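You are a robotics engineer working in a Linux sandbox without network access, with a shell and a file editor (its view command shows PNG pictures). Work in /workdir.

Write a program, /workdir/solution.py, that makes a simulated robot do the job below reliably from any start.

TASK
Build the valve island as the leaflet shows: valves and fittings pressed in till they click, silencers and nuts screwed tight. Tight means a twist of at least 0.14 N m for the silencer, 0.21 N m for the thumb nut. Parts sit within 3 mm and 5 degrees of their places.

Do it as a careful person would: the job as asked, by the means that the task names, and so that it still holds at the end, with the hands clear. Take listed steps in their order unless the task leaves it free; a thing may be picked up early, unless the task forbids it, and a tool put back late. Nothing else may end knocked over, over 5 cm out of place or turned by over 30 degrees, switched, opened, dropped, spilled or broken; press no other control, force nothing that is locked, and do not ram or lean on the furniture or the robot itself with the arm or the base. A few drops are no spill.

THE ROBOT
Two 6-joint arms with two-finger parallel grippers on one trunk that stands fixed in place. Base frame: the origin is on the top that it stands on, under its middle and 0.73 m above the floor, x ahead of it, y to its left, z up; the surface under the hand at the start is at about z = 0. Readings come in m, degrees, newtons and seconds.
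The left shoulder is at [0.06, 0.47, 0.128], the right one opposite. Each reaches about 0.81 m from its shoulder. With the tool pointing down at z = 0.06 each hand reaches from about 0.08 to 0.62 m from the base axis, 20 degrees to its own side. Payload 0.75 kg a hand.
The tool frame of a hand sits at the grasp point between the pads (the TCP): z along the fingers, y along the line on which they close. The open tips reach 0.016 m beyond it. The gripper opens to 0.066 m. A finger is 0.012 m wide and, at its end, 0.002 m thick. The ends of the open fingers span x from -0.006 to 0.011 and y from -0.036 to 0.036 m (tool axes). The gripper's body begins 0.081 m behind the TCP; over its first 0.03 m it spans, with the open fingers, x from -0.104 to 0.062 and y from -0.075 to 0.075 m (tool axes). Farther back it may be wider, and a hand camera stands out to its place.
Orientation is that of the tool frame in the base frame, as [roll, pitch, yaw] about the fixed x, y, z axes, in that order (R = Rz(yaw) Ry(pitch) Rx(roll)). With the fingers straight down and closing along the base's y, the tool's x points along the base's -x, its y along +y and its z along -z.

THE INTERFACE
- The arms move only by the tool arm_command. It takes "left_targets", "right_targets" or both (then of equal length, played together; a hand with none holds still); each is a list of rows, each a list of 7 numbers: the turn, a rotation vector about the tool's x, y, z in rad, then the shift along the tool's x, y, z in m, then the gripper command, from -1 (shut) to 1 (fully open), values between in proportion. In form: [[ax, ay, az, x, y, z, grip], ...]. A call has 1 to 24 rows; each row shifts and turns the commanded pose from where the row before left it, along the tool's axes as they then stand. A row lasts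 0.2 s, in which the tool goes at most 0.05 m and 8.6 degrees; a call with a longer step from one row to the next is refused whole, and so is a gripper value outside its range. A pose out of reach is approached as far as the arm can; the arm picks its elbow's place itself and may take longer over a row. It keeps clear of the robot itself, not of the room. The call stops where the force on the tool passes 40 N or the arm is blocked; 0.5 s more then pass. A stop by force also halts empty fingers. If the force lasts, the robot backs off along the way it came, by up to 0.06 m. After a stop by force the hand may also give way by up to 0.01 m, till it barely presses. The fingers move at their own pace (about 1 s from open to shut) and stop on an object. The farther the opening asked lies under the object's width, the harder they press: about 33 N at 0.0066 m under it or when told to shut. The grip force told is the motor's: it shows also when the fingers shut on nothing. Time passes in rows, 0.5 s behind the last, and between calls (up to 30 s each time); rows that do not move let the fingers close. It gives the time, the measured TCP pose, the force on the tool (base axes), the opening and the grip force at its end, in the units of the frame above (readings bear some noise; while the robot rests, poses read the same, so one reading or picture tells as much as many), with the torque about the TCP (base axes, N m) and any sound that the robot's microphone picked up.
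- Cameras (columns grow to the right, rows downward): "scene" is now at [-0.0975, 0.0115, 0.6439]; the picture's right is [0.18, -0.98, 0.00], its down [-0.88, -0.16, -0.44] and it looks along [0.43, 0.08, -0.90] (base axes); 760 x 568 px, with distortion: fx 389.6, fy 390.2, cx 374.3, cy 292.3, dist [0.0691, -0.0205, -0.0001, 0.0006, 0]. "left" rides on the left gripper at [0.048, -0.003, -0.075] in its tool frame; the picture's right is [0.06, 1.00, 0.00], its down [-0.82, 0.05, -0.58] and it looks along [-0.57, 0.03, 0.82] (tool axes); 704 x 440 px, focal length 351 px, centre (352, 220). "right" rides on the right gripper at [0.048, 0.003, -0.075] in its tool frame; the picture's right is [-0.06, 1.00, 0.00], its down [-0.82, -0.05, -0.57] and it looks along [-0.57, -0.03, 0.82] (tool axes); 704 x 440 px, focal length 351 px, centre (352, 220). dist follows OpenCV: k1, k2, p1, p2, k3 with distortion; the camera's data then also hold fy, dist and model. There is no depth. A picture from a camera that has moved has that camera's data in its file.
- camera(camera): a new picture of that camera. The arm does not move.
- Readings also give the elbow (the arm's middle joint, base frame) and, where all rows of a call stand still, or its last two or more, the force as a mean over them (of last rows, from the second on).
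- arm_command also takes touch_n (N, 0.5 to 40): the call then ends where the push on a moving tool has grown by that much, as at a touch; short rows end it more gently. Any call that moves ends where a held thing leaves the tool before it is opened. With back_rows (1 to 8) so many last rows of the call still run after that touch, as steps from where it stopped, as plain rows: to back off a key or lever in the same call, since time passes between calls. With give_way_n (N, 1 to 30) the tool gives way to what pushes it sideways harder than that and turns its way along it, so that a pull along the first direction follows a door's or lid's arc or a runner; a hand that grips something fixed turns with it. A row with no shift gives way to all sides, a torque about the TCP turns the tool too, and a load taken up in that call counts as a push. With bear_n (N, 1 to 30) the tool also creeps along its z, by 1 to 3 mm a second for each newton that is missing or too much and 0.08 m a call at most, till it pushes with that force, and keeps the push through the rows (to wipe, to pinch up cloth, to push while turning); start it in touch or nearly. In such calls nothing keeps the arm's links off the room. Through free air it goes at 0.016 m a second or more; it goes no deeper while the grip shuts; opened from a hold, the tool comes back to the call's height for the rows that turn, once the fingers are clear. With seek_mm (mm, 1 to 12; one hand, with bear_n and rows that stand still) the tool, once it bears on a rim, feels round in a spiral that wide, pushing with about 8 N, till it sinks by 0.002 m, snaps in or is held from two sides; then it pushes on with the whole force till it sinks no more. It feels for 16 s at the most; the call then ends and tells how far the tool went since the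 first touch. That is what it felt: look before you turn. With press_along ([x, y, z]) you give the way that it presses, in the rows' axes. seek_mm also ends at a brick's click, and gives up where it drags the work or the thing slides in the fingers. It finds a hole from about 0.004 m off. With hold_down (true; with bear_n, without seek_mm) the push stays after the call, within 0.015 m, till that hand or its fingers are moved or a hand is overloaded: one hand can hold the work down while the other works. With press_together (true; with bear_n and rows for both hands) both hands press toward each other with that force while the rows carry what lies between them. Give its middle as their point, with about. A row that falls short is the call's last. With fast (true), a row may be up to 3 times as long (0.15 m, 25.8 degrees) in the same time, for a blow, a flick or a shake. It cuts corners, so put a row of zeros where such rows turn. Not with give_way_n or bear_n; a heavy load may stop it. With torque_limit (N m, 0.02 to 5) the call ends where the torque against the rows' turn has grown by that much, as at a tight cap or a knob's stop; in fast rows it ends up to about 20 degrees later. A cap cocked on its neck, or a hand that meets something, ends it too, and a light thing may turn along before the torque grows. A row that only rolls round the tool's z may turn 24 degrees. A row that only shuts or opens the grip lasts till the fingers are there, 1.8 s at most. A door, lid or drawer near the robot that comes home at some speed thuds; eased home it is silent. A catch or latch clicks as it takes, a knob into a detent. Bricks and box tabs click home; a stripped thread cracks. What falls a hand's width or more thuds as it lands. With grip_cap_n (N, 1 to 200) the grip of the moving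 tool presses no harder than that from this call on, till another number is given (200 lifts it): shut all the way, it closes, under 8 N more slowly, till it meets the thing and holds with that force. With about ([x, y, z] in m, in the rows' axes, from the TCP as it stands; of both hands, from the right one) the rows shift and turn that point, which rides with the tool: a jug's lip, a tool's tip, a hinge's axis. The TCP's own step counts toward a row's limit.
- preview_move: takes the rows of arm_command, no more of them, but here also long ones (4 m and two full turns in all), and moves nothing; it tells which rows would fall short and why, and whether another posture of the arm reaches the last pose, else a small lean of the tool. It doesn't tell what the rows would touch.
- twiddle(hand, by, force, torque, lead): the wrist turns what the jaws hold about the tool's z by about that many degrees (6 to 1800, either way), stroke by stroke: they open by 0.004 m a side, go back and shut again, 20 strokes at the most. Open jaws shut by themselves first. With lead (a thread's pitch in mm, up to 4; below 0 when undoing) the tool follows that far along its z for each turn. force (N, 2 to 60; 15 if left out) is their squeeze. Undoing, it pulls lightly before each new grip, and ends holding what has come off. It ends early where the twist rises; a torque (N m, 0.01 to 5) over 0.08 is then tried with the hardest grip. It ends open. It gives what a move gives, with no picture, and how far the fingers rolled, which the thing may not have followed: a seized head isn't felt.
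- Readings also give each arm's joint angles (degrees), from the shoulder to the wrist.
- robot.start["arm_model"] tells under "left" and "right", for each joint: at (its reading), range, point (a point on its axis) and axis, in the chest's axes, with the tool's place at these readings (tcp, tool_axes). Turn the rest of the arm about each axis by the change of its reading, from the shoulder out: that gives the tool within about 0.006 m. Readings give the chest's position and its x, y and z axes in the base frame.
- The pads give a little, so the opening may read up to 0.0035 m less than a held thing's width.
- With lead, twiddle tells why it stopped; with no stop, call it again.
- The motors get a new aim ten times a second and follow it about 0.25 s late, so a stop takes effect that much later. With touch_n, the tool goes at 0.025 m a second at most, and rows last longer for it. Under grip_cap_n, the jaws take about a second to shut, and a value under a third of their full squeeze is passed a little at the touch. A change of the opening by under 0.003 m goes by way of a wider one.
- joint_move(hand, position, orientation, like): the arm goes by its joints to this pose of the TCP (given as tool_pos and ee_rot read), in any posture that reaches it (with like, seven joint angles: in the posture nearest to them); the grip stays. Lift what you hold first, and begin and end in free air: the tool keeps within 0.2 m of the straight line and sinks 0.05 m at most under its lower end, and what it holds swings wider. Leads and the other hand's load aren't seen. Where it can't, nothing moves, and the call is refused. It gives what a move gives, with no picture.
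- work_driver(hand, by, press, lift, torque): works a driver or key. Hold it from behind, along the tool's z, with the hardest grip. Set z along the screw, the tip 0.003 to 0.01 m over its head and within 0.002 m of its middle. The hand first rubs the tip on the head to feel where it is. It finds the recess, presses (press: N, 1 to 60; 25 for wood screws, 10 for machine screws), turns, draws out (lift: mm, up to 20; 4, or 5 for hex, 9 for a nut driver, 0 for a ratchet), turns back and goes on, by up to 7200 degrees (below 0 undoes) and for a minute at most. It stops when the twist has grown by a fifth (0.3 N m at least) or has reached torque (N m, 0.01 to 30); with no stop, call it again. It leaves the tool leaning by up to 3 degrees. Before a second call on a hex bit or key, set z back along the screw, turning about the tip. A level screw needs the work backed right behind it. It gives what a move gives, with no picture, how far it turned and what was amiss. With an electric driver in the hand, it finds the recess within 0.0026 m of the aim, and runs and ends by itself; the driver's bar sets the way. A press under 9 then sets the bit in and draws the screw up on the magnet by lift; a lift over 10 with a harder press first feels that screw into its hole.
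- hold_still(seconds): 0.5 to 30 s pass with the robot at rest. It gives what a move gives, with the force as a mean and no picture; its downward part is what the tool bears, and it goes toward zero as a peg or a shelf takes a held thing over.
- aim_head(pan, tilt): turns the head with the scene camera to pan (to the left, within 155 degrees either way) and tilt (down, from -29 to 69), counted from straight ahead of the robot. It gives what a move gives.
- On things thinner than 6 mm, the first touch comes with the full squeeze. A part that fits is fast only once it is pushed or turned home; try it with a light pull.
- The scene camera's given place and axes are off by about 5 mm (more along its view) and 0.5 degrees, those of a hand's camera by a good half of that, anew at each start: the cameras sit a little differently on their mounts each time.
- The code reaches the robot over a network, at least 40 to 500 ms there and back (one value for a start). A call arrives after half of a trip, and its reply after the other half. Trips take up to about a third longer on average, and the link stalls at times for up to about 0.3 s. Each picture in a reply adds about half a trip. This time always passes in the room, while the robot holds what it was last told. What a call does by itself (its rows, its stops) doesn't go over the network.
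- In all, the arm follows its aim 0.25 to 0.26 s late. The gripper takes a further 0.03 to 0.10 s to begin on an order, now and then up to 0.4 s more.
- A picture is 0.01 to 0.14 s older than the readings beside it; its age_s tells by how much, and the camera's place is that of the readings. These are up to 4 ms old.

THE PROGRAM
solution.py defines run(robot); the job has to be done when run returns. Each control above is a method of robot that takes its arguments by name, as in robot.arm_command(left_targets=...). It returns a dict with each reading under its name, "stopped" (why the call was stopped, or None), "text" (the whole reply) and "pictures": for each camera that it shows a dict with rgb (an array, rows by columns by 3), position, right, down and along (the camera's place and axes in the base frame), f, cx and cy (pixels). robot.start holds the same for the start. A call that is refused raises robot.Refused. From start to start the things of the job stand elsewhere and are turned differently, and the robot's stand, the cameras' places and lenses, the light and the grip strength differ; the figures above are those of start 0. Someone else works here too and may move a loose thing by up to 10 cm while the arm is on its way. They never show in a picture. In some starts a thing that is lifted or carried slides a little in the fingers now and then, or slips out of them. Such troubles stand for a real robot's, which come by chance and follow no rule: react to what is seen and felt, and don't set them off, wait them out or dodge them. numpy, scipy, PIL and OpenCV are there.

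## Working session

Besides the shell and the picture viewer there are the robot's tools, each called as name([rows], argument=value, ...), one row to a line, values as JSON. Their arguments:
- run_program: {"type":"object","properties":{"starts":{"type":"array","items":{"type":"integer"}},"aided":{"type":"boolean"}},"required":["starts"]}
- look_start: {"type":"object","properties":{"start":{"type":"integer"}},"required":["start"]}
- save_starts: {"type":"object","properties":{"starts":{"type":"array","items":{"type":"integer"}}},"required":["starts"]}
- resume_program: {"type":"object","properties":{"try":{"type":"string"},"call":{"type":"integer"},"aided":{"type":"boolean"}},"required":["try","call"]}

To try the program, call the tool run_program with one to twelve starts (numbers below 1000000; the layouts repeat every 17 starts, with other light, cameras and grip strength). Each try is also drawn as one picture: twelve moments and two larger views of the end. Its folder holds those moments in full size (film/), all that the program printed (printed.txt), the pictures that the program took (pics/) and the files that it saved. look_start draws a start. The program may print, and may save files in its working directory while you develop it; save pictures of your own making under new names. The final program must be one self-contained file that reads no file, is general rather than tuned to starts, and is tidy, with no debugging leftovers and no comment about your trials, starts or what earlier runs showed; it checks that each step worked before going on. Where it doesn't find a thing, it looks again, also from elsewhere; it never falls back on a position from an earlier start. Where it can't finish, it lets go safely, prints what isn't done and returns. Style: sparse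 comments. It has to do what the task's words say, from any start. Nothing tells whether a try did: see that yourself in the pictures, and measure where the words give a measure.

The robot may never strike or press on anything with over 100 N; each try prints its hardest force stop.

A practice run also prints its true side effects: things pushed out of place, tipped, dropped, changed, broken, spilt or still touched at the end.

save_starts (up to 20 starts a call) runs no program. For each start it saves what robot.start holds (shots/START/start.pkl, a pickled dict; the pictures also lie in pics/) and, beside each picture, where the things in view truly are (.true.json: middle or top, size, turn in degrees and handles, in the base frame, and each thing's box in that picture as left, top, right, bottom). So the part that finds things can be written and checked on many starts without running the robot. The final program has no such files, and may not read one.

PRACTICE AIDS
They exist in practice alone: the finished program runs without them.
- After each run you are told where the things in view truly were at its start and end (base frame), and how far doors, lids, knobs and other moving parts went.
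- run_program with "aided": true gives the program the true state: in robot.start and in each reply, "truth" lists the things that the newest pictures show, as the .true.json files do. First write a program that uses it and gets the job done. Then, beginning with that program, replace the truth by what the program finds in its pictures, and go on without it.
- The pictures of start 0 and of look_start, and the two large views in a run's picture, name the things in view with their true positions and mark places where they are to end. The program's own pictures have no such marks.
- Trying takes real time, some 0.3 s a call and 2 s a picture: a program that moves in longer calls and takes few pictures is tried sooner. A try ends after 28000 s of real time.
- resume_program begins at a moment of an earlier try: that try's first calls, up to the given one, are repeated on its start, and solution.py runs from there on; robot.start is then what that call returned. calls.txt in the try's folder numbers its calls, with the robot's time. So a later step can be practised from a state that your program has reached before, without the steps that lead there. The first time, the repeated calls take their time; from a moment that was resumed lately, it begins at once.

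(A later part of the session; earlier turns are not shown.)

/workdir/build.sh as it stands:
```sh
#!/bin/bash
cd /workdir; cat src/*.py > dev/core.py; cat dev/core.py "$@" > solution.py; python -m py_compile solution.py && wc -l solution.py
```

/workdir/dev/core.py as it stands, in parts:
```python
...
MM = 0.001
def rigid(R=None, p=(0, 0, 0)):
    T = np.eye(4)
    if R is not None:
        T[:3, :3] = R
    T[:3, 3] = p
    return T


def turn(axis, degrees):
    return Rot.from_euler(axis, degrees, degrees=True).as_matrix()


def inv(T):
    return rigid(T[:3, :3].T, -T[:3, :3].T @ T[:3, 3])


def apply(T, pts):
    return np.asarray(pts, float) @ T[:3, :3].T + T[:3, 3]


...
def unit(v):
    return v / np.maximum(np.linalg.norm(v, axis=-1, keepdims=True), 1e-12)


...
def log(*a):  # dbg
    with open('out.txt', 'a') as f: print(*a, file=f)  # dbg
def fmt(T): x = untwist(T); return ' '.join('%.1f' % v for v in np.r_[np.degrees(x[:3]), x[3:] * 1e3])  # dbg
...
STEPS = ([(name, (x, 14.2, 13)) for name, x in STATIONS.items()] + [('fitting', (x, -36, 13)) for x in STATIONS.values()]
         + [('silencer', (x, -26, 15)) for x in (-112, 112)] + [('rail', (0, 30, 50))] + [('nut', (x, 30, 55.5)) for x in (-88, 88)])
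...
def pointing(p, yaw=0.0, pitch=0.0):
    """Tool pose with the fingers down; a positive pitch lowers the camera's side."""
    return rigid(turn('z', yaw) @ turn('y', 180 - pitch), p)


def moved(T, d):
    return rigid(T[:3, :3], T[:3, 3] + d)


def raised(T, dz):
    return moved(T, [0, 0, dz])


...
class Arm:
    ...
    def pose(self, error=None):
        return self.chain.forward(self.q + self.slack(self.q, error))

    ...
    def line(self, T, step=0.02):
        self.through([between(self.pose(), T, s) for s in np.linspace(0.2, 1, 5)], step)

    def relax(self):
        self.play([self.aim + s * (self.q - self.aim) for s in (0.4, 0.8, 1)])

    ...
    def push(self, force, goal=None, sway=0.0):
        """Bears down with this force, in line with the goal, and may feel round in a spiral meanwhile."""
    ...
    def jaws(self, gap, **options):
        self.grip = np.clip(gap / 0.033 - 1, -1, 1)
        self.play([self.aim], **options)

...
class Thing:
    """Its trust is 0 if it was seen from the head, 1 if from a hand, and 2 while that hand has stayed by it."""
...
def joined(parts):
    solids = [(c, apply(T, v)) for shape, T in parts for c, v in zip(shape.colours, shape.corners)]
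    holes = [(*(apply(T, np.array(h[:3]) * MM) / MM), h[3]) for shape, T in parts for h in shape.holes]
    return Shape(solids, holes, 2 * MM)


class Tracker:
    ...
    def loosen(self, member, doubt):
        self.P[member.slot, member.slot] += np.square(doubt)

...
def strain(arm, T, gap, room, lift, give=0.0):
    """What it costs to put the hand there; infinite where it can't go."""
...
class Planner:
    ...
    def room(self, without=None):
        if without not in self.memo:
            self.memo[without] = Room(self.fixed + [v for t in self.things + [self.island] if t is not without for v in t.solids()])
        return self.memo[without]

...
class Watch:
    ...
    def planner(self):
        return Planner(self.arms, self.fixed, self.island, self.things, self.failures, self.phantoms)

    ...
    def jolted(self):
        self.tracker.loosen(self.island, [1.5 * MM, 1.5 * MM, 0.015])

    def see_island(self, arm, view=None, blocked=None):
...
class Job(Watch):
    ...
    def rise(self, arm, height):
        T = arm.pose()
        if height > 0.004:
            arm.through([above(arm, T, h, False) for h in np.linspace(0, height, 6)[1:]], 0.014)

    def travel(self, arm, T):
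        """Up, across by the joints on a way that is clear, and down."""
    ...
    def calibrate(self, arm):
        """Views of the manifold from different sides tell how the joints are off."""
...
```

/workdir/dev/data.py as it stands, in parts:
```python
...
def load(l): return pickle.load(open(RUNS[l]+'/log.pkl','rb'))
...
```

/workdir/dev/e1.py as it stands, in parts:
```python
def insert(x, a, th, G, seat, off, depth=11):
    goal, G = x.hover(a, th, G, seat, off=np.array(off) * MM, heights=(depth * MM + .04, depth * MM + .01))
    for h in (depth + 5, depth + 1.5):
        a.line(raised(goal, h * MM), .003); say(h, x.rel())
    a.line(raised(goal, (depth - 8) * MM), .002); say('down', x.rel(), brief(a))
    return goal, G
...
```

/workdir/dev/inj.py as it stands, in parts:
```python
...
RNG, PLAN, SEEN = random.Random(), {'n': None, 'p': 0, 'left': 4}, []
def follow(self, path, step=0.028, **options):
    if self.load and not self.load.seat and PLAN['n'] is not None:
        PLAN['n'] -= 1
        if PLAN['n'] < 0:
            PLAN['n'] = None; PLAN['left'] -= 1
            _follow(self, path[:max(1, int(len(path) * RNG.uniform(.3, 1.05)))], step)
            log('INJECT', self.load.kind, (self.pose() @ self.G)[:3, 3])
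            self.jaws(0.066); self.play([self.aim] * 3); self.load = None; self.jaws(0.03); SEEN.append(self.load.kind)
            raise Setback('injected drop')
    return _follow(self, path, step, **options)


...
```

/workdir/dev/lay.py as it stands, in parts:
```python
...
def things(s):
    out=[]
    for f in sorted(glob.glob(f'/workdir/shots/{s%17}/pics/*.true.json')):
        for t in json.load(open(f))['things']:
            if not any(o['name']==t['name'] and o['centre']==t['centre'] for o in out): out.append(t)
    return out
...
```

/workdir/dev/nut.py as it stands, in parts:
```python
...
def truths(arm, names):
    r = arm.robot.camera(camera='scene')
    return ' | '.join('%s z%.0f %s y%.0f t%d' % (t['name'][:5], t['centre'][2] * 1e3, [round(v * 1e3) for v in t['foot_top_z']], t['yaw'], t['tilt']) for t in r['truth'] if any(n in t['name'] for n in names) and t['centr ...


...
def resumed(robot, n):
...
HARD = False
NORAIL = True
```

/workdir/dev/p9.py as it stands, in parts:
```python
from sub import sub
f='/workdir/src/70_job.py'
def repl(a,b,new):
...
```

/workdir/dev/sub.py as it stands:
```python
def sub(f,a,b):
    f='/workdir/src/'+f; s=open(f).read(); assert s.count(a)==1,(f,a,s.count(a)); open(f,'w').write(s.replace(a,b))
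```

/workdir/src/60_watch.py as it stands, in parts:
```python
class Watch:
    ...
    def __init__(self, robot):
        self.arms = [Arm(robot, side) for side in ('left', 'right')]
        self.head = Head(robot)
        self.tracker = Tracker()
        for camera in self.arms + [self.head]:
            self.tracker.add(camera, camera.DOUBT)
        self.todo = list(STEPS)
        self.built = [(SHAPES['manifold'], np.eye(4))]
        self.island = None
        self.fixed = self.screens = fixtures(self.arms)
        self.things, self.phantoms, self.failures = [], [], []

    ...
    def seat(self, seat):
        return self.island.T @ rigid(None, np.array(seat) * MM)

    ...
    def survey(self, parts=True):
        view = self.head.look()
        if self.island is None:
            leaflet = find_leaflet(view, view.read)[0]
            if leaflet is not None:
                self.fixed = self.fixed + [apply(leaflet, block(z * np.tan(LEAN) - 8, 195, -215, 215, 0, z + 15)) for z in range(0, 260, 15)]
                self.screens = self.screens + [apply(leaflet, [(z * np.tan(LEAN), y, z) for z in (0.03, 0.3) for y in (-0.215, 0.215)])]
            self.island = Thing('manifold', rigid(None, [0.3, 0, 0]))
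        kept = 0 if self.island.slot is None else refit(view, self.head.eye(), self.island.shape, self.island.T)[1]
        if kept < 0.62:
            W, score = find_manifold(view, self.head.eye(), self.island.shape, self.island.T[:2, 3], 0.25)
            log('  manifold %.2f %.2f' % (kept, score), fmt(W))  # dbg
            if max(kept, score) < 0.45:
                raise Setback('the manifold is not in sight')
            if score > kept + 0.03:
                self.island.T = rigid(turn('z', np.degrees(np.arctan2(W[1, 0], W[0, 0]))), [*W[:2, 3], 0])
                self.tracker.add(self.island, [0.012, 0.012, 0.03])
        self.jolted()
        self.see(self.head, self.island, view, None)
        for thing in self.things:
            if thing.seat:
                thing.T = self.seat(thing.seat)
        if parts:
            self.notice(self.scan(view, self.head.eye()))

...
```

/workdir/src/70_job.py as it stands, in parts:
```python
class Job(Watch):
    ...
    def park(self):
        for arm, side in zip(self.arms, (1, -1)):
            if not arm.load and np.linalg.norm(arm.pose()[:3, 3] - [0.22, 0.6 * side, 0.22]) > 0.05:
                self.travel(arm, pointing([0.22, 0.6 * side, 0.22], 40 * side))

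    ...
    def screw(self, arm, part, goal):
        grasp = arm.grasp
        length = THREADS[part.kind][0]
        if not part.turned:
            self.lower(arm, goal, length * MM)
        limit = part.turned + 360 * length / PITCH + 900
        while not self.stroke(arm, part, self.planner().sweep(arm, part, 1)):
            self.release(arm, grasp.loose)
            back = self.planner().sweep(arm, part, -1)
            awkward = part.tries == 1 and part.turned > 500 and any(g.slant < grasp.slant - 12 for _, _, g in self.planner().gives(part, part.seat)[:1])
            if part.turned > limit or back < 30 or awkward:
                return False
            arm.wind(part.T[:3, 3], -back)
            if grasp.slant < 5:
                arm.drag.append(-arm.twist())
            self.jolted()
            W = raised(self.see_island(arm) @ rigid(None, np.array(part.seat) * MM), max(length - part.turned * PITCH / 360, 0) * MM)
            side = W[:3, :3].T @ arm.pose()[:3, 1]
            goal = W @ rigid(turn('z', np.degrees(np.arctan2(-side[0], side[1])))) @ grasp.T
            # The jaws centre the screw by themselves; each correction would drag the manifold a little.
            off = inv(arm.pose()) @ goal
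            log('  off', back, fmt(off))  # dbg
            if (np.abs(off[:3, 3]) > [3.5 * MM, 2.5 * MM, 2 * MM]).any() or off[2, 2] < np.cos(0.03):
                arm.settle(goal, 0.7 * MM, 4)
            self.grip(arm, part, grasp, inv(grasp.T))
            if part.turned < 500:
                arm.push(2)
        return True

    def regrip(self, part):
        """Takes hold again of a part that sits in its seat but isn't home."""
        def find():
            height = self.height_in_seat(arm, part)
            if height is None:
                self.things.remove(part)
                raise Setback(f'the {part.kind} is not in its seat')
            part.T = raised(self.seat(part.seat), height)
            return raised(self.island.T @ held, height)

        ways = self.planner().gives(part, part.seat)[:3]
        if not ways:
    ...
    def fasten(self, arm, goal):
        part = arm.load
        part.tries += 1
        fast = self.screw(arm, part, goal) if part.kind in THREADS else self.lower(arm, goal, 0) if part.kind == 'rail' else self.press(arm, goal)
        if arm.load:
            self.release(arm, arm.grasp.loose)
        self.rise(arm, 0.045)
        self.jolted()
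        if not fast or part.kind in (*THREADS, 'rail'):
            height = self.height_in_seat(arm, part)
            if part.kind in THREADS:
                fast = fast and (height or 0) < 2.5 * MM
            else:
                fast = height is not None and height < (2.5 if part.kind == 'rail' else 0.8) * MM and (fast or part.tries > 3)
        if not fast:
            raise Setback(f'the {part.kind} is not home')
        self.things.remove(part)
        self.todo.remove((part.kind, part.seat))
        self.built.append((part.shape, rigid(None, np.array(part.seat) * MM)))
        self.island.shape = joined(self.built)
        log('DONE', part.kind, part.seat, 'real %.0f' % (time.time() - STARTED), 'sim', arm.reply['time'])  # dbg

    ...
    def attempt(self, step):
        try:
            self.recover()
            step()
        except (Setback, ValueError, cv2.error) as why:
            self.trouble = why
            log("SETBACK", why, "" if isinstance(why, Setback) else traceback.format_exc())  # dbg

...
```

run_program(starts=[81], aided=true)

```text
start 81: the program ran to its end; ended at 617 s after 636 calls; force stops 0; side effects: none; picture: runs/029_start81/film.png
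truly, at the start (base frame, m): manifold middle [0.258, -0.054, 0.038], turned -86.0 degrees; clamp rail middle [0.223, 0.328, 0.015], turned 84.0 degrees; kick valve middle [0.181, 0.17, 0.03], turned -97.0 degrees; lift valve middle [0.461, 0.172, 0.03], turned 56.0 degrees; belt valve middle [0.42, 0.27, 0.03], turned -7.0 degrees; tape valve middle [0.426, -0.033, 0.03], turned 34.0 degrees; tube fitting middle [0.407, -0.218, 0.016], turned 102.0 degrees; tube fitting middle [0.44, -0.153, 0.016], turned 71.0 degrees; tube fitting middle [0.176, -0.324, 0.016], turned -173.0 degrees; tube fitting middle [0.155, -0.264, 0.016], turned 130.0 degrees; silencer middle [0.123, -0.308, 0.026], turned 95.0 degrees; silencer middle [0.274, -0.333, 0.026], turned 17.0 degrees; thumb nut middle [0.157, -0.031, 0.014], turned -4.0 degrees; thumb nut middle [0.431, -0.421, 0.014], turned -26.0 degrees; valve rack middle [0.34, 0.23, 0.01], turned -90.0 degrees; leaflet middle [0.616, -0.101, 0.133], turned -95.0 degrees
truly, at the end (base frame, m): manifold middle [0.248, -0.051, 0.038], turned -89.0 degrees; clamp rail middle [0.278, -0.049, 0.065], turned -89.0 degrees; kick valve middle [0.181, 0.17, 0.03], turned -97.0 degrees; lift valve middle [0.461, 0.172, 0.03], turned 56.0 degrees; belt valve middle [0.42, 0.27, 0.03], turned -7.0 degrees; tape valve middle [0.426, -0.033, 0.03], turned 34.0 degrees; tube fitting middle [0.407, -0.218, 0.016], turned 102.0 degrees; tube fitting middle [0.44, -0.153, 0.016], turned 71.0 degrees; tube fitting middle [0.176, -0.324, 0.016], turned -173.0 degrees; tube fitting middle [0.155, -0.264, 0.016], turned 130.0 degrees; silencer middle [0.123, -0.308, 0.026], turned 95.0 degrees; silencer middle [0.274, -0.333, 0.026],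 turned 17.0 degrees; thumb nut middle [0.276, 0.038, 0.069], turned -18.0 degrees; thumb nut middle [0.281, -0.138, 0.069], turned -6.0 degrees; fittings rack middle [0.34, -0.34, 0.01], turned -90.0 degrees; safety goggles middle [0.6, -0.6, 0.037], turned -78.0 degrees
```

```bash
cd /workdir; grep -E "^T |    N |DONE|SETBACK|rests" runs/029_start81/out.txt | awk '!/    N / || $3>2100 || $3<100' | sed -e 's/    N //' -e 's/ y-8[0-9]//g' | cut -c1-130 | head -90
```

```text
  rests 0.1 0.1 -0.1 0.2 -0.4 -1.0 [-1.4  1.9  2.4]
DONE rail (0, 30, 50) real 72 sim 82.0
T clamp z65 [50, 80] t0
  rests -0.0 0.1 0.2 0.9 0.3 7.7 [-2.6  3.7  6.1]
cmd 92 true 92 yaw 146 tw 0.01 z 77 [0.063, 0.09] [0.05, 0.08]
cmd 2115 true 2101 yaw 297 tw 0.07 z 70 [0.056, 0.083] [0.05, 0.08]
cmd 2130 true 2117 yaw 281 tw 0.05 z 70 [0.056, 0.083] [0.05, 0.08]
cmd 2145 true 2132 yaw 266 tw 0.07 z 70 [0.056, 0.083] [0.05, 0.08]
cmd 2160 true 2147 yaw 251 tw 0.07 z 70 [0.056, 0.083] [0.05, 0.08]
cmd 2175 true 2162 yaw 236 tw 0.05 z 70 [0.056, 0.083] [0.05, 0.08]
cmd 2190 true 2177 yaw 221 tw 0.02 z 70 [0.056, 0.083] [0.05, 0.08]
cmd 2205 true 2192 yaw 206 tw 0.03 z 69 [0.056, 0.083] [0.05, 0.08]
cmd 2220 true 2207 yaw 191 tw 0.02 z 69 [0.056, 0.083] [0.05, 0.08]
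cmd 2235 true 2222 yaw 176 tw 0.05 z 69 [0.056, 0.083] [0.05, 0.08]
cmd 2250 true 2238 yaw 160 tw 0.05 z 69 [0.056, 0.083] [0.05, 0.08]
cmd 2265 true 2252 yaw 146 tw 0.05 z 69 [0.056, 0.083] [0.05, 0.08]
cmd 2280 true 2268 yaw 130 tw 0.05 z 69 [0.056, 0.083] [0.05, 0.08]
cmd 2295 true 2283 yaw 115 tw 0.03 z 69 [0.056, 0.083] [0.05, 0.08]
cmd 2310 true 2298 yaw 100 tw 0.11 z 69 [0.056, 0.083] [0.05, 0.08]
cmd 2315 true 2303 yaw 95 tw 0.18 z 69 [0.056, 0.083] [0.05, 0.08]
cmd 2320 true 2308 yaw 90 tw 0.22 z 69 [0.056, 0.083] [0.05, 0.08]
cmd 2325 true 2312 yaw 86 tw 0.34 z 69 [0.056, 0.083] [0.05, 0.08]
cmd 2330 true 2316 yaw 82 tw 0.41 z 69 [0.056, 0.083] [0.05, 0.08]
cmd 2335 true 2318 yaw 80 tw 0.48 z 69 [0.056, 0.083] [0.05, 0.08]
cmd 2340 true 2319 yaw 79 tw 0.34 z 69 [0.056, 0.083] [0.05, 0.08]
cmd 2345 true 2319 yaw 79 tw 0.29 z 69 [0.056, 0.083] [0.05, 0.08]
cmd 2350 true 2319 yaw 79 tw 0.23 z 69 [0.056, 0.083] [0.05, 0.08]
cmd 2355 true 2319 yaw 79 tw 0.41 z 69 [0.056, 0.083] [0.05, 0.08]
cmd 2360 true 2319 yaw 79 tw 0.40 z 69 [0.056, 0.083] [0.05, 0.08]
cmd 2365 true 2320 yaw 78 tw 0.26 z 69 [0.056, 0.083] [0.05, 0.08]
cmd 2370 true 2320 yaw 78 tw 0.35 z 69 [0.056, 0.083] [0.05, 0.08]
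cmd 2385 true 2320 yaw 78 tw 0.24 z 69 [0.056, 0.083] [0.05, 0.08]
cmd 2390 true 2320 yaw 78 tw 0.37 z 69 [0.056, 0.083] [0.05, 0.08]
cmd 2395 true 2321 yaw 77 tw 0.47 z 69 [0.056, 0.083] [0.05, 0.08]
cmd 2400 true 2321 yaw 77 tw 0.31 z 69 [0.056, 0.083] [0.05, 0.08]
cmd 2405 true 2321 yaw 77 tw 0.23 z 69 [0.056, 0.083] [0.05, 0.08]
cmd 2410 true 2321 yaw 77 tw 0.22 z 69 [0.056, 0.083] [0.05, 0.08]
cmd 2415 true 2321 yaw 77 tw 0.32 z 69 [0.056, 0.083] [0.05, 0.08]
cmd 2420 true 2322 yaw 76 tw 0.40 z 69 [0.056, 0.083] [0.05, 0.08]
cmd 2425 true 2322 yaw 76 tw 0.35 z 69 [0.056, 0.083] [0.05, 0.08]
cmd 2430 true 2322 yaw 76 tw 0.24 z 69 [0.056, 0.083] [0.05, 0.08]
cmd 2435 true 2323 yaw 75 tw 0.37 z 69 [0.056, 0.083] [0.05, 0.08]
cmd 2440 true 2323 yaw 75 tw 0.44 z 69 [0.056, 0.083] [0.05, 0.08]
cmd 2445 true 2323 yaw 75 tw 0.42 z 69 [0.056, 0.083] [0.05, 0.08]
cmd 2460 true 2323 yaw 75 tw 0.30 z 69 [0.056, 0.083] [0.05, 0.08]
cmd 2465 true 2324 yaw 74 tw 0.34 z 69 [0.056, 0.083] [0.05, 0.08]
cmd 2470 true 2324 yaw 74 tw 0.40 z 69 [0.056, 0.083] [0.05, 0.08]
cmd 2475 true 2324 yaw 74 tw 0.43 z 69 [0.056, 0.083] [0.05, 0.08]
cmd 2480 true 2324 yaw 74 tw 0.40 z 69 [0.056, 0.083] [0.05, 0.08]
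cmd 2485 true 2324 yaw 74 tw 0.29 z 69 [0.056, 0.083] [0.05, 0.08]
cmd 2490 true 2325 yaw 73 tw 0.41 z 69 [0.056, 0.083] [0.05, 0.08]
cmd 2505 true 2325 yaw 73 tw 0.33 z 69 [0.056, 0.083] [0.05, 0.08]
cmd 2510 true 2325 yaw 73 tw 0.37 z 69 [0.056, 0.083] [0.05, 0.08]
cmd 2515 true 2325 yaw 73 tw 0.42 z 69 [0.056, 0.083] [0.05, 0.08]
cmd 2520 true 2325 yaw 73 tw 0.41 z 69 [0.056, 0.083] [0.05, 0.08]
cmd 2525 true 2326 yaw 72 tw 0.29 z 69 [0.056, 0.083] [0.05, 0.08]
cmd 2530 true 2326 yaw 72 tw 0.23 z 69 [0.056, 0.083] [0.05, 0.08]
cmd 2535 true 2326 yaw 72 tw 0.29 z 69 [0.056, 0.083] [0.05, 0.08]
cmd 2540 true 2326 yaw 72 tw 0.41 z 69 [0.056, 0.083] [0.05, 0.08]
cmd 2555 true 2326 yaw 72 tw 0.39 z 69 [0.056, 0.083] [0.05, 0.08]
cmd 2560 true 2326 yaw 72 tw 0.34 z 69 [0.056, 0.083] [0.05, 0.08]
cmd 2565 true 2326 yaw 72 tw 0.26 z 69 [0.056, 0.083] [0.05, 0.08]
cmd 2570 true 2326 yaw 72 tw 0.32 z 69 [0.056, 0.083] [0.05, 0.08]
cmd 2575 true 2327 yaw 71 tw 0.48 z 69 [0.056, 0.083] [0.05, 0.08]
cmd 2580 true 2327 yaw 71 tw 0.43 z 69 [0.056, 0.083] [0.05, 0.08]
DONE nut (-88, 30, 55.5) real 493 sim 383.7
T clamp z65 [50, 80] t0 | thumb z69 [56, 83] y-13 t0
  rests 0.1 -0.2 0.2 0.7 0.6 6.5 [-0.4  0.8 10.4]
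cmd 92 true 92 yaw 154 tw 0.02 z 77 [0.063, 0.09] [0.05, 0.08]
cmd 2115 true 2105 yaw 301 tw 0.04 z 70 [0.056, 0.083] [0.05, 0.08]
cmd 2130 true 2121 yaw 285 tw 0.01 z 70 [0.056, 0.083] [0.05, 0.08]
cmd 2145 true 2135 yaw 271 tw -0.03 z 70 [0.056, 0.083] [0.05, 0.08]
cmd 2160 true 2150 yaw 256 tw -0.01 z 70 [0.056, 0.083] [0.05, 0.08]
cmd 2175 true 2165 yaw 241 tw 0.00 z 70 [0.056, 0.083] [0.05, 0.08]
cmd 2190 true 2180 yaw 226 tw 0.01 z 69 [0.056, 0.083] [0.05, 0.08]
cmd 2205 true 2195 yaw 211 tw -0.01 z 69 [0.056, 0.083] [0.05, 0.08]
cmd 2220 true 2210 yaw 196 tw 0.03 z 69 [0.056, 0.083] [0.05, 0.08]
cmd 2235 true 2225 yaw 181 tw 0.00 z 69 [0.056, 0.083] [0.05, 0.08]
cmd 2250 true 2240 yaw 166 tw 0.05 z 69 [0.056, 0.083] [0.05, 0.08]
cmd 2265 true 2255 yaw 151 tw 0.03 z 69 [0.056, 0.083] [0.05, 0.08]
cmd 2280 true 2269 yaw 137 tw 0.03 z 69 [0.056, 0.083] [0.05, 0.08]
cmd 2295 true 2284 yaw 122 tw 0.05 z 69 [0.056, 0.083] [0.05, 0.08]
cmd 2310 true 2299 yaw 107 tw 0.09 z 69 [0.056, 0.083] [0.05, 0.08]
cmd 2325 true 2309 yaw 97 tw 0.26 z 69 [0.056, 0.083] [0.05, 0.08]
cmd 2330 true 2312 yaw 94 tw 0.31 z 69 [0.056, 0.083] [0.05, 0.08]
cmd 2335 true 2316 yaw 90 tw 0.43 z 69 [0.056, 0.083] [0.05, 0.08]
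cmd 2340 true 2318 yaw 88 tw 0.35 z 69 [0.056, 0.083] [0.05, 0.08]
cmd 2345 true 2318 yaw 88 tw 0.32 z 69 [0.056, 0.083] [0.05, 0.08]
cmd 2350 true 2318 yaw 88 tw 0.25 z 69 [0.056, 0.083] [0.05, 0.08]
cmd 2355 true 2318 yaw 88 tw 0.35 z 69 [0.056, 0.083] [0.05, 0.08]
```

```bash
cd /workdir && grep -E "press|DONE (kick|lift|belt|tape)|  in " runs/024_start81/out.txt | head -24 | cut -c1-120; cat > dev/nut3.py <<'E'


def run(robot):
    job = resumed(robot, 10)
    arm = job.arms[1]
    job.calibrate(arm); arm.jaws(0)
    for x, y in ((48, 22), (48, 36), (16, 22), (16, 36), (16, 14)):
        T = min((pointing(apply(job.island.T, [x * MM, y * MM, 0.0503]), yaw, p) @ rigid(None, [-0.002, 0, -0.016]) for yaw in range(0, 360, 30) for p in (0, -10, 10)), key=lambda T: strain(arm, raised(T, .012), 0.0, job.planner().room(), 0.03, 0.002))
        job.travel(arm, raised(T, .03)); job.see_island(arm); arm.line(raised(T, .003), .005)
        for f in (3, 3, 15, 25, 30):
            arm.push(f, T); log(' f', f, fmt(inv(T) @ arm.pose()), arm.force, truths(arm, ['belt', 'tape']))
        arm.relax(); job.rise(arm, .03); job.jolted()
        log('T', truths(arm, ['valve']))
E
./build.sh dev/nut.py dev/nut3.py
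```

```text
  in -0.1 -2.0 -0.0 1.0 -0.2 6.9
  press 6 -0.1 -0.4 -0.2 1.0 -1.5 4.1 [-0.8  1.6  4.3] False
  press 10 0.1 -0.3 -0.2 0.9 -1.3 2.4 [ 1.  -4.2 11.7] False
  press 14 0.0 -0.3 -0.2 1.2 -1.3 -1.6 [ 1.8 -5.5 12.5] True
DONE kick (-48, 14.2, 13) real 165 sim 123.8
  in 0.0 0.0 -0.2 0.9 0.1 6.5
  press 6 0.0 -0.1 -0.4 1.1 -0.4 4.0 [0.  0.3 6.6] False
  press 10 0.1 -0.5 -0.3 1.2 -0.6 1.6 [ 0.6 -4.2 10.1] False
  press 14 0.0 -0.4 -0.3 1.3 -1.2 -0.4 [ 2.6 -9.3 16.7] True
DONE lift (-16, 14.2, 13) real 239 sim 213.5
  in 0.1 -0.3 -0.2 1.1 -0.2 7.3
  press 6 0.0 -0.1 -0.2 0.6 -0.8 3.7 [-1.7 -1.4  7.2] False
  press 10 0.0 0.0 -0.2 0.3 -1.0 -0.1 [-0.8  0.7  9.8] True
DONE tape (48, 14.2, 13) real 313 sim 312.9
  in 0.2 -0.1 -0.0 0.6 0.2 7.5
  press 6 0.3 -0.1 -0.2 0.7 -0.2 7.4 [ 1.4 -5.2  6.8] False
  press 10 0.1 0.1 -0.7 0.9 -0.8 3.5 [ 3.6 -9.2  9.2] False
  press 14 0.2 -0.1 -0.7 0.8 -0.8 2.3 [ 3.  -7.1 15.5] False
  press 18 0.3 -0.1 -0.7 1.1 -0.9 -0.7 [ 0.7 -2.6 16.9] True
DONE belt (16, 14.2, 13) real 379 sim 397.8
  in 0.2 -0.5 0.1 -0.6 0.2 7.7
  press 6 0.0 -0.2 0.2 -0.6 -0.2 4.8 [0.6 3.2 6.4] False
  press 10 0.1 0.2 0.4 -0.7 -0.2 0.9 [2.4 5.7 9.2] False
  press 14 -0.0 0.1 0.5 -0.5 -0.2 -0.6 [-0.5 -0.7 16.5] True
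1882 solution.py
```

resume_program(try="024_start81", call=717, aided=true)

```text
start 81: the program ran to its end; ended at 1402 s after 102 calls; force stops 0; side effects: none; picture: runs/030_start81/film.png
truly, at the start (base frame, m): manifold middle [0.258, -0.054, 0.038], turned -86.0 degrees; clamp rail middle [0.223, 0.328, 0.015], turned 84.0 degrees; kick valve middle [0.181, 0.17, 0.03], turned -97.0 degrees; lift valve middle [0.461, 0.172, 0.03], turned 56.0 degrees; belt valve middle [0.42, 0.27, 0.03], turned -7.0 degrees; tape valve middle [0.426, -0.033, 0.03], turned 34.0 degrees; tube fitting middle [0.407, -0.218, 0.016], turned 102.0 degrees; tube fitting middle [0.44, -0.153, 0.016], turned 71.0 degrees; tube fitting middle [0.176, -0.324, 0.016], turned -173.0 degrees; tube fitting middle [0.155, -0.264, 0.016], turned 130.0 degrees; silencer middle [0.123, -0.308, 0.026], turned 95.0 degrees; silencer middle [0.274, -0.333, 0.026], turned 17.0 degrees; thumb nut middle [0.157, -0.031, 0.014], turned -4.0 degrees; thumb nut middle [0.431, -0.421, 0.014], turned -26.0 degrees; valve rack middle [0.34, 0.23, 0.01], turned -90.0 degrees; leaflet middle [0.616, -0.101, 0.133], turned -95.0 degrees
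truly, at the end (base frame, m): manifold middle [0.249, -0.06, 0.038], turned -84.0 degrees; clamp rail middle [0.223, 0.328, 0.015], turned 84.0 degrees; kick valve middle [0.257, -0.011, 0.043], turned -84.0 degrees; lift valve middle [0.261, -0.042, 0.043], turned -84.0 degrees; belt valve middle [0.264, -0.074, 0.043], turned -84.0 degrees; tape valve middle [0.268, -0.106, 0.043], turned -84.0 degrees; tube fitting middle [0.211, -0.048, 0.029], turned -100.0 degrees; tube fitting middle [0.218, -0.111, 0.029], turned -142.0 degrees; tube fitting middle [0.208, -0.016, 0.029], turned -33.0 degrees; tube fitting middle [0.215, -0.079, 0.029], turned -94.0 degrees; silencer middle [0.211, 0.049, 0.041], turned 56.0 degrees; silencer middle [0.235, -0.174, 0.041], turned -144.0 degrees; thumb nut middle [0.157, -0.031, 0.014], turned -4.0 degrees; thumb nut middle [0.431, -0.421, 0.014], turned -26.0 degrees; fittings rack middle [0.34, -0.34, 0.01], turned -90.0 degrees; valve rack middle [0.34, 0.23, 0.01], turned -90.0 degrees
```

```bash
cd /workdir; grep -E "^T |^ f |SETBACK" runs/030_start81/out.txt | sed -e 's/ y-8[0-9]//g' | cut -c1-150
```

```text
 f 3 0.3 -0.1 -0.5 -1.7 0.2 -0.1 [1.8 2.  6.9] belt  z43 [13, 73] t1 | tape  z43 [13, 73] t0
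 f 3 0.2 -0.1 -0.5 -1.6 0.2 -0.1 [0.5 1.9 6.6] belt  z43 [13, 73] t1 | tape  z43 [13, 73] t1
 f 15 0.3 -0.2 -0.5 -1.7 0.4 0.5 [-0.2  2.4 18.1] belt  z43 [13, 73] t1 | tape  z43 [13, 72] t0
 f 25 0.3 -0.3 -0.5 -1.7 0.5 0.6 [-0.8  2.3 26.6] belt  z43 [13, 73] t1 | tape  z43 [13, 72] t0
 f 30 0.4 -0.4 -0.5 -1.6 0.5 0.5 [ 3.3  6.9 35. ] belt  z43 [13, 73] t1 | tape  z43 [13, 72] t0
T kick  z43 [13, 72] t0 | lift  z43 [13, 72] t0 | belt  z43 [13, 73] t1 | tape  z43 [13, 72] t0
 f 3 -0.0 0.7 0.2 2.4 0.1 -0.2 [1.2 3.5 6.2] belt  z43 [13, 73] t1 | tape  z43 [13, 72] t0
 f 3 -0.0 0.7 0.2 2.4 0.1 -0.1 [-0.2  1.  10.1] belt  z43 [13, 73] t1 | tape  z43 [13, 72] t0
 f 15 -0.0 0.4 0.1 2.4 0.1 -0.1 [-0.3  0.7 21.9] belt  z43 [13, 73] t1 | tape  z43 [13, 72] t0
 f 25 0.1 0.2 0.1 2.5 0.0 -0.1 [ 1.4  2.5 29.1] belt  z43 [13, 73] t1 | tape  z43 [13, 72] t0
 f 30 0.1 0.2 0.1 2.5 0.0 -0.0 [-0.5  0.8 36.5] belt  z43 [13, 73] t1 | tape  z43 [13, 72] t0
T kick  z43 [13, 72] t0 | lift  z43 [13, 72] t0 | belt  z43 [13, 73] t1 | tape  z43 [13, 72] t0
 f 3 -0.0 0.2 -0.5 0.1 0.0 -1.0 [0.8 1.5 6.4] belt  z43 [13, 73] t0 | tape  z43 [13, 72] t0
 f 3 0.1 0.1 -0.4 -0.0 -0.5 -0.8 [1.3 2.1 7.1] belt  z43 [13, 73] t1 | tape  z43 [13, 72] t0
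 f 15 0.1 -0.1 -0.2 0.1 -0.1 -0.4 [ 1.2  2.  20. ] belt  z43 [13, 72] t0 | tape  z43 [13, 72] t0
 f 25 0.1 -0.1 -0.2 0.1 -0.1 -0.4 [ 2.   3.7 30.2] belt  z43 [13, 72] t0 | tape  z43 [13, 72] t0
 f 30 0.1 -0.1 -0.2 0.1 -0.1 -0.4 [ 2.3  6.  33.8] belt  z43 [13, 72] t0 | tape  z43 [13, 72] t0
T kick  z43 [13, 72] t0 | lift  z43 [13, 72] t0 | belt  z43 [13, 72] t0 | tape  z43 [13, 72] t0
 f 3 0.1 0.6 0.3 2.0 -1.2 -0.5 [-1.4 -5.   2.5] belt  z43 [13, 72] t0 | tape  z43 [13, 72] t0
 f 3 0.1 0.6 0.3 1.9 -1.1 -0.4 [-1.1 -2.7  9. ] belt  z43 [13, 72] t0 | tape  z43 [13, 72] t0
 f 15 0.1 0.3 0.2 2.0 -1.2 -0.4 [ 0.  -1.7 21.5] belt  z43 [13, 72] t0 | tape  z43 [13, 72] t0
 f 25 0.2 0.3 0.1 2.0 -1.2 -0.3 [-0.1 -0.4 31.6] belt  z43 [13, 72] t0 | tape  z43 [13, 72] t0
 f 30 0.3 0.3 0.1 2.0 -1.1 -0.3 [ 2.6  2.3 38.2] belt  z43 [13, 72] t0 | tape  z43 [13, 72] t0
T kick  z43 [13, 72] t0 | lift  z43 [13, 72] t0 | belt  z43 [13, 72] t0 | tape  z43 [13, 72] t0
 f 3 0.2 -0.1 0.1 0.5 -2.3 -2.6 [ 2.3 -0.9  6.1] belt  z43 [13, 72] t0 | tape  z43 [13, 72] t0
 f 3 0.1 0.1 0.1 0.7 -2.3 -2.5 [ 0.8 -0.8  6.1] belt  z43 [13, 72] t0 | tape  z43 [13, 72] t0
 f 15 0.3 0.3 -0.0 1.7 -2.7 -0.4 [ 2.6  1.9 14.7] belt  z43 [13, 72] t1 | tape  z43 [13, 72] t0
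 f 25 0.3 0.3 -0.0 1.7 -2.7 -0.3 [ 4.1  5.4 31.2] belt  z43 [13, 72] t1 | tape  z43 [13, 72] t0
 f 30 0.4 0.2 -0.0 1.8 -2.6 -0.3 [ 3.7  4.6 37.8] belt  z43 [13, 72] t1 | tape  z43 [13, 72] t0
T kick  z43 [13, 72] t0 | lift  z43 [13, 72] t0 | belt  z43 [13, 72] t0 | tape  z43 [13, 72] t0
```

```bash
cd /workdir && tail -3 runs/030_start81/calls.txt; sed -i 's/^NORAIL = True/NORAIL = False/' dev/nut.py; ./build.sh dev/nut.py
```

```text
817 1400.3 s arm_command
818 1401.9 s arm_command
819 1402.0 s camera
1869 solution.py
```

resume_program(try="030_start81", call=818, aided=true)

```text
start 81: the program ran to its end; ended at 2054 s after 482 calls; force stops 0; side effects: none; picture: runs/031_start81/film.png
truly, at the start (base frame, m): manifold middle [0.258, -0.054, 0.038], turned -86.0 degrees; clamp rail middle [0.223, 0.328, 0.015], turned 84.0 degrees; kick valve middle [0.181, 0.17, 0.03], turned -97.0 degrees; lift valve middle [0.461, 0.172, 0.03], turned 56.0 degrees; belt valve middle [0.42, 0.27, 0.03], turned -7.0 degrees; tape valve middle [0.426, -0.033, 0.03], turned 34.0 degrees; tube fitting middle [0.407, -0.218, 0.016], turned 102.0 degrees; tube fitting middle [0.44, -0.153, 0.016], turned 71.0 degrees; tube fitting middle [0.176, -0.324, 0.016], turned -173.0 degrees; tube fitting middle [0.155, -0.264, 0.016], turned 130.0 degrees; silencer middle [0.123, -0.308, 0.026], turned 95.0 degrees; silencer middle [0.274, -0.333, 0.026], turned 17.0 degrees; thumb nut middle [0.157, -0.031, 0.014], turned -4.0 degrees; thumb nut middle [0.431, -0.421, 0.014], turned -26.0 degrees; valve rack middle [0.34, 0.23, 0.01], turned -90.0 degrees; leaflet middle [0.616, -0.101, 0.133], turned -95.0 degrees
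truly, at the end (base frame, m): manifold middle [0.243, -0.059, 0.038], turned -85.0 degrees; clamp rail middle [0.275, -0.056, 0.065], turned -85.0 degrees; kick valve middle [0.253, -0.01, 0.043], turned -85.0 degrees; lift valve middle [0.256, -0.042, 0.043], turned -85.0 degrees; belt valve middle [0.259, -0.074, 0.042], turned -85.0 degrees; tape valve middle [0.262, -0.106, 0.042], turned -85.0 degrees; tube fitting middle [0.206, -0.046, 0.029], turned -101.0 degrees; tube fitting middle [0.212, -0.11, 0.029], turned -143.0 degrees; tube fitting middle [0.203, -0.014, 0.029], turned -34.0 degrees; tube fitting middle [0.209, -0.078, 0.029], turned -95.0 degrees; silencer middle [0.208, 0.05, 0.041], turned 55.0 degrees; silencer middle [0.227, -0.173, 0.041], turned -145.0 degrees; thumb nut middle [0.267, 0.031, 0.069], turned 31.0 degrees; thumb nut middle [0.282, -0.144, 0.069], turned 18.0 degrees; fittings rack middle [0.34, -0.34, 0.01], turned -90.0 degrees; safety goggles middle [0.6, -0.6, 0.037], turned -78.0 degrees
```

```bash
cd /workdir; grep -E "^T |    N |DONE|SETBACK|rests" runs/031_start81/out.txt | awk '!/    N / || $3>2040' | sed -e 's/    N //' -e 's/ y-8[0-9]//g' -e 's/ z [0-9]* \[0.056, 0.083\]//' | cut -c1-170 | head -90
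```

```text
T kick  z43 [13, 72] t0 | lift  z43 [13, 72] t0 | belt  z43 [13, 72] t0 | tape  z43 [13, 72] t0 | tube  z29 [13, 44] y-100 t0 | tube  z29 [13, 44] y-142 t0 | tube  z29 [1
  rests -0.2 0.5 -0.0 -0.9 -0.0 0.5 [-3.7  8.9  1.8]
DONE rail (0, 30, 50) real 237 sim 1514.8
T clamp z65 [50, 81] t0 | kick  z43 [13, 72] t0 | lift  z43 [13, 72] t0 | belt  z43 [13, 72] t0 | tape  z43 [13, 72] t0
  rests -0.1 0.1 0.2 0.2 0.3 6.3 [-0.1  0.7  4.2]
cmd 2054 true 2039 yaw 6 tw 0.02 [0.05, 0.081]
cmd 2069 true 2054 yaw 351 tw -0.00 [0.05, 0.081]
cmd 2084 true 2069 yaw 336 tw 0.07 [0.05, 0.081]
cmd 2099 true 2084 yaw 321 tw -0.02 [0.05, 0.081]
cmd 2114 true 2099 yaw 306 tw 0.03 [0.05, 0.081]
cmd 2129 true 2114 yaw 291 tw 0.02 [0.05, 0.081]
cmd 2144 true 2129 yaw 276 tw 0.03 [0.05, 0.081]
cmd 2159 true 2144 yaw 261 tw 0.04 [0.05, 0.081]
cmd 2174 true 2159 yaw 246 tw -0.03 [0.05, 0.081]
cmd 2189 true 2174 yaw 231 tw 0.04 [0.05, 0.081]
cmd 2204 true 2189 yaw 216 tw -0.00 [0.05, 0.081]
cmd 2219 true 2204 yaw 201 tw 0.05 [0.05, 0.081]
cmd 2234 true 2219 yaw 186 tw 0.04 [0.05, 0.081]
cmd 2249 true 2234 yaw 171 tw 0.01 [0.05, 0.081]
cmd 2264 true 2248 yaw 157 tw 0.06 [0.05, 0.081]
cmd 2279 true 2263 yaw 142 tw 0.01 [0.05, 0.081]
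cmd 2294 true 2278 yaw 127 tw 0.14 [0.05, 0.081]
cmd 2299 true 2283 yaw 122 tw 0.18 [0.05, 0.081]
cmd 2304 true 2287 yaw 118 tw 0.30 [0.05, 0.081]
cmd 2309 true 2291 yaw 114 tw 0.27 [0.05, 0.081]
cmd 2314 true 2294 yaw 111 tw 0.36 [0.05, 0.081]
cmd 2319 true 2298 yaw 107 tw 0.39 [0.05, 0.081]
cmd 2324 true 2302 yaw 103 tw 0.44 [0.05, 0.081]
DONE nut (88, 30, 55.5) real 741 sim 1811.5
T clamp z65 [50, 81] t0 | kick  z43 [13, 72] t0 | lift  z43 [13, 72] t0 | belt  z43 [13, 72] t0 | tape  z43 [13, 72] t0 | thumb z69 [56, 83] y17 t0
  rests 0.1 -0.3 0.1 1.2 0.0 6.0 [ 0.6 -2.4  7.1]
cmd 2054 true 2042 yaw 295 tw 0.11 [0.05, 0.081]
cmd 2059 true 2047 yaw 290 tw 0.07 [0.05, 0.081]
cmd 2074 true 2062 yaw 275 tw 0.10 [0.05, 0.08]
cmd 2079 true 2067 yaw 270 tw 0.09 [0.05, 0.08]
cmd 2094 true 2082 yaw 255 tw 0.12 [0.05, 0.08]
cmd 2099 true 2087 yaw 250 tw 0.09 [0.05, 0.08]
cmd 2114 true 2101 yaw 236 tw 0.13 [0.05, 0.08]
cmd 2119 true 2106 yaw 231 tw 0.16 [0.05, 0.08]
cmd 2124 true 2111 yaw 226 tw 0.09 [0.05, 0.08]
cmd 2139 true 2126 yaw 211 tw 0.15 [0.05, 0.08]
cmd 2144 true 2131 yaw 206 tw 0.16 [0.05, 0.08]
cmd 2149 true 2136 yaw 201 tw 0.19 [0.05, 0.08]
cmd 2154 true 2141 yaw 196 tw 0.19 [0.05, 0.08]
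cmd 2159 true 2146 yaw 191 tw 0.16 [0.05, 0.08]
cmd 2164 true 2151 yaw 186 tw 0.24 [0.05, 0.08]
cmd 2169 true 2156 yaw 181 tw 0.21 [0.05, 0.08]
cmd 2174 true 2161 yaw 176 tw 0.17 [0.05, 0.08]
cmd 2179 true 2166 yaw 171 tw 0.22 [0.05, 0.08]
cmd 2184 true 2171 yaw 166 tw 0.26 [0.05, 0.08]
cmd 2189 true 2176 yaw 161 tw 0.26 [0.05, 0.08]
cmd 2194 true 2180 yaw 157 tw 0.29 [0.05, 0.08]
cmd 2199 true 2185 yaw 152 tw 0.31 [0.05, 0.08]
cmd 2204 true 2190 yaw 147 tw 0.28 [0.05, 0.08]
cmd 2209 true 2195 yaw 142 tw 0.32 [0.05, 0.08]
cmd 2214 true 2200 yaw 137 tw 0.35 [0.05, 0.08]
cmd 2219 true 2203 yaw 134 tw 0.32 [0.05, 0.08]
cmd 2234 true 2207 yaw 130 tw 0.32 [0.05, 0.08]
cmd 2239 true 2212 yaw 125 tw 0.35 [0.05, 0.08]
cmd 2244 true 2216 yaw 121 tw 0.40 [0.05, 0.08]
cmd 2249 true 2221 yaw 116 tw 0.44 [0.05, 0.08]
DONE nut (-88, 30, 55.5) real 1257 sim 2046.2
T clamp z65 [50, 80] t0 | kick  z43 [13, 72] t0 | lift  z43 [13, 72] t0 | belt  z42 [13, 72] t0 | tape  z42 [13, 72] t0 | thumb z69 [56, 83] y31 t0 | thumb z69 [56, 83] y
```

```bash
cd /workdir && cat dev/sub.py && python - <<'E'
import sys; sys.path.insert(0,'dev')
from sub import sub
sub('src/70_job.py',"""            if part.turned < 500:
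                arm.push(2)
        return True
""","""            if part.turned < 500:
                arm.push(2)
            else:
                self.draw_back(arm, part)
        return True

    def draw_back(self, arm, part):
        \"\"\"The strokes make the manifold wander; the held screw leads it back.\"\"\"
        way = apply(self.home, np.array(part.seat) * MM) - self.seat(part.seat)[:3, 3]
        if np.linalg.norm(way) > 0.018:
            arm.line(moved(arm.pose(), unit(way) * 6 * MM), 0.002)
            self.tracker.loosen(self.island, [3 * MM, 3 * MM, 0.03])
            self.see_island(arm)
            log('  drawn', way / MM, (apply(self.home, np.array(part.seat) * MM) - self.seat(part.seat)[:3, 3]) / MM)  # dbg
""")
sub('src/60_watch.py',"        self.island = None\n","        self.island = self.home = None\n")
sub('src/70_job.py',"""        part.tries += 1
        fast =""","""        part.tries += 1
        if self.home is None:
            self.home = self.island.T
        fast =""")
sub('src/60_watch.py',"""                self.island.T = rigid(turn('z', np.degrees(np.arctan2(W[1, 0], W[0, 0]))), [*W[:2, 3], 0])
""","""                if np.linalg.norm((W - self.island.T)[:2, 3]) > 0.03:
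                    self.home = None
                self.island.T = rigid(turn('z', np.degrees(np.arctan2(W[1, 0], W[0, 0]))), [*W[:2, 3], 0])
""")
s=open('dev/inj.py').read()
s=s.replace("self.load = None; self.jaws(0.03); SEEN.append(self.load.kind)","SEEN.append(self.load.kind); self.load = None; self.jaws(0.03)")
open('dev/inj.py','w').write(s)
E
cat > dev/nut4.py <<'E'


def run(robot):
    job = resumed(robot, 10)
    job.home = rigid(None, [0.02, 0.015, 0]) @ job.island.T
    first = None
    for _ in range(9):
        if not job.todo: break
        job.attempt(job.advance)
        if len(job.todo) == 1 and first is None:
            first = [s for s in STEPS[-2:] if s not in job.todo][0]
    part = Thing('nut', job.seat(first[1])); part.seat, part.turned = first[1], 2300
    job.todo.append(first); job.things.append(part); job.built.pop(-2); job.island.shape = joined(job.built)
    job.attempt(job.advance)
    job.park()
E
./build.sh dev/nut.py dev/nut4.py
```

```text
def sub(f,a,b):
    f='/workdir/src/'+f; s=open(f).read(); assert s.count(a)==1,(f,a,s.count(a)); open(f,'w').write(s.replace(a,b))
1884 solution.py
Traceback (most recent call last):
  File "<stdin>", line 3, in <module>
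  File "/workdir/dev/sub.py", line 2, in sub
    f='/workdir/src/'+f; s=open(f).read(); assert s.count(a)==1,(f,a,s.count(a)); open(f,'w').write(s.replace(a,b))
                           ~~~~^^^
FileNotFoundError: [Errno 2] No such file or directory: '/workdir/src/src/70_job.py'
```

resume_program(try="024_start81", call=717, aided=true)

```text
start 81: the program ran to its end; ended at 1924 s after 506 calls; force stops 0; side effects: none; picture: runs/032_start81/film.png
truly, at the start (base frame, m): manifold middle [0.258, -0.054, 0.038], turned -86.0 degrees; clamp rail middle [0.223, 0.328, 0.015], turned 84.0 degrees; kick valve middle [0.181, 0.17, 0.03], turned -97.0 degrees; lift valve middle [0.461, 0.172, 0.03], turned 56.0 degrees; belt valve middle [0.42, 0.27, 0.03], turned -7.0 degrees; tape valve middle [0.426, -0.033, 0.03], turned 34.0 degrees; tube fitting middle [0.407, -0.218, 0.016], turned 102.0 degrees; tube fitting middle [0.44, -0.153, 0.016], turned 71.0 degrees; tube fitting middle [0.176, -0.324, 0.016], turned -173.0 degrees; tube fitting middle [0.155, -0.264, 0.016], turned 130.0 degrees; silencer middle [0.123, -0.308, 0.026], turned 95.0 degrees; silencer middle [0.274, -0.333, 0.026], turned 17.0 degrees; thumb nut middle [0.157, -0.031, 0.014], turned -4.0 degrees; thumb nut middle [0.431, -0.421, 0.014], turned -26.0 degrees; valve rack middle [0.34, 0.23, 0.01], turned -90.0 degrees; leaflet middle [0.616, -0.101, 0.133], turned -95.0 degrees
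truly, at the end (base frame, m): manifold middle [0.243, -0.057, 0.038], turned -84.0 degrees; clamp rail middle [0.275, -0.054, 0.065], turned -84.0 degrees; kick valve middle [0.251, -0.008, 0.043], turned -84.0 degrees; lift valve middle [0.255, -0.04, 0.043], turned -84.0 degrees; belt valve middle [0.258, -0.071, 0.043], turned -84.0 degrees; tape valve middle [0.262, -0.103, 0.042], turned -84.0 degrees; tube fitting middle [0.205, -0.045, 0.029], turned -100.0 degrees; tube fitting middle [0.212, -0.109, 0.029], turned -142.0 degrees; tube fitting middle [0.202, -0.013, 0.029], turned -33.0 degrees; tube fitting middle [0.209, -0.077, 0.029], turned -94.0 degrees; silencer middle [0.205, 0.052, 0.041], turned 56.0 degrees; silencer middle [0.229, -0.171, 0.041], turned -144.0 degrees; thumb nut middle [0.264, 0.034, 0.069], turned 59.0 degrees; thumb nut middle [0.283, -0.141, 0.069], turned 25.0 degrees; fittings rack middle [0.34, -0.34, 0.01], turned -90.0 degrees; safety goggles middle [0.6, -0.6, 0.037], turned -78.0 degrees
```

```bash
cd /workdir; grep -E "    N |DONE|SETBACK|drawn|stroke" runs/032_start81/out.txt | awk '!/    N / || $3>2200' | sed -e 's/    N //' -e 's/ y-8[0-9]//g' -e 's/ z [0-9]* \[0.056, 0.083\]//' -e 's/gap.*forced/f/' | cut -c1-150 | head -90
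```

```text
DONE rail (0, 30, 50) real 107 sim 1362.5
  stroke 300 3 3 6 4 f 0 swing -0.0
  stroke 600 4 6 6 10 f 0 swing -0.0
  stroke 900 5 6 11 9 f 0 swing -0.0
  stroke 1200 8 10 5 8 f 0 swing -0.0
  stroke 1500 6 6 3 10 f 0 swing -0.0
  stroke 1800 2 2 8 4 f 0 swing -0.0
  stroke 2099 4 2 6 8 9 2 f 0 swing -0.0
cmd 2204 true 2191 yaw 214 tw 0.06 [0.05, 0.083]
cmd 2219 true 2206 yaw 199 tw 0.00 [0.049, 0.083]
cmd 2234 true 2221 yaw 184 tw 0.07 [0.049, 0.083]
cmd 2249 true 2235 yaw 170 tw 0.11 [0.049, 0.083]
cmd 2254 true 2240 yaw 165 tw 0.12 [0.049, 0.083]
cmd 2259 true 2245 yaw 160 tw 0.12 [0.049, 0.082]
cmd 2264 true 2250 yaw 155 tw 0.05 [0.05, 0.082]
cmd 2279 true 2264 yaw 141 tw 0.13 [0.05, 0.082]
cmd 2284 true 2269 yaw 136 tw 0.20 [0.05, 0.082]
cmd 2289 true 2273 yaw 132 tw 0.19 [0.05, 0.081]
cmd 2294 true 2277 yaw 128 tw 0.24 [0.05, 0.081]
cmd 2299 true 2282 yaw 123 tw 0.31 [0.05, 0.081]
cmd 2304 true 2286 yaw 119 tw 0.32 [0.05, 0.081]
cmd 2309 true 2291 yaw 114 tw 0.39 [0.05, 0.081]
cmd 2314 true 2294 yaw 111 tw 0.44 [0.05, 0.081]
  stroke 2314 7 5 4 3 2 2 6 0 7 11 12 12 5 13 20 19 24 31 32 39 44 f 25 swing 0.0
DONE nut (88, 30, 55.5) real 494 sim 1612.7
  stroke 300 4 -3 1 0 f 0 swing -0.0
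  stroke 600 0 2 3 4 f 0 swing -0.0
  stroke 900 5 0 3 5 f 0 swing -0.0
  stroke 1200 5 7 8 5 f 0 swing -0.0
  stroke 1500 3 2 2 6 f 0 swing -0.0
  stroke 1800 4 3 5 5 f 0 swing -0.0
  stroke 2100 2 3 10 10 12 14 9 13 f 0 swing -0.0
cmd 2205 true 2191 yaw 146 tw 0.26 [0.05, 0.08]
cmd 2210 true 2194 yaw 143 tw 0.35 [0.05, 0.08]
cmd 2215 true 2194 yaw 143 tw 0.33 [0.05, 0.08]
cmd 2220 true 2194 yaw 143 tw 0.24 [0.05, 0.08]
cmd 2225 true 2194 yaw 143 tw 0.41 [0.05, 0.08]
cmd 2230 true 2194 yaw 143 tw 0.46 [0.05, 0.08]
  stroke 2230 16 10 16 16 15 15 18 15 12 20 16 15 18 24 18 24 22 28 26 36 32 24 42 46 f 45 swing -0.4
DONE nut (-88, 30, 55.5) real 931 sim 1849.5
cmd 2315 true 15 yaw 110 tw 0.31 [0.05, 0.08]
cmd 2320 true 15 yaw 110 tw 0.40 [0.05, 0.08]
cmd 2325 true 16 yaw 109 tw 0.44 [0.05, 0.08]
  stroke 2325 31 40 44 f 25 swing 0.2
DONE nut (88, 30, 55.5) real 1009 sim 1914.4
```

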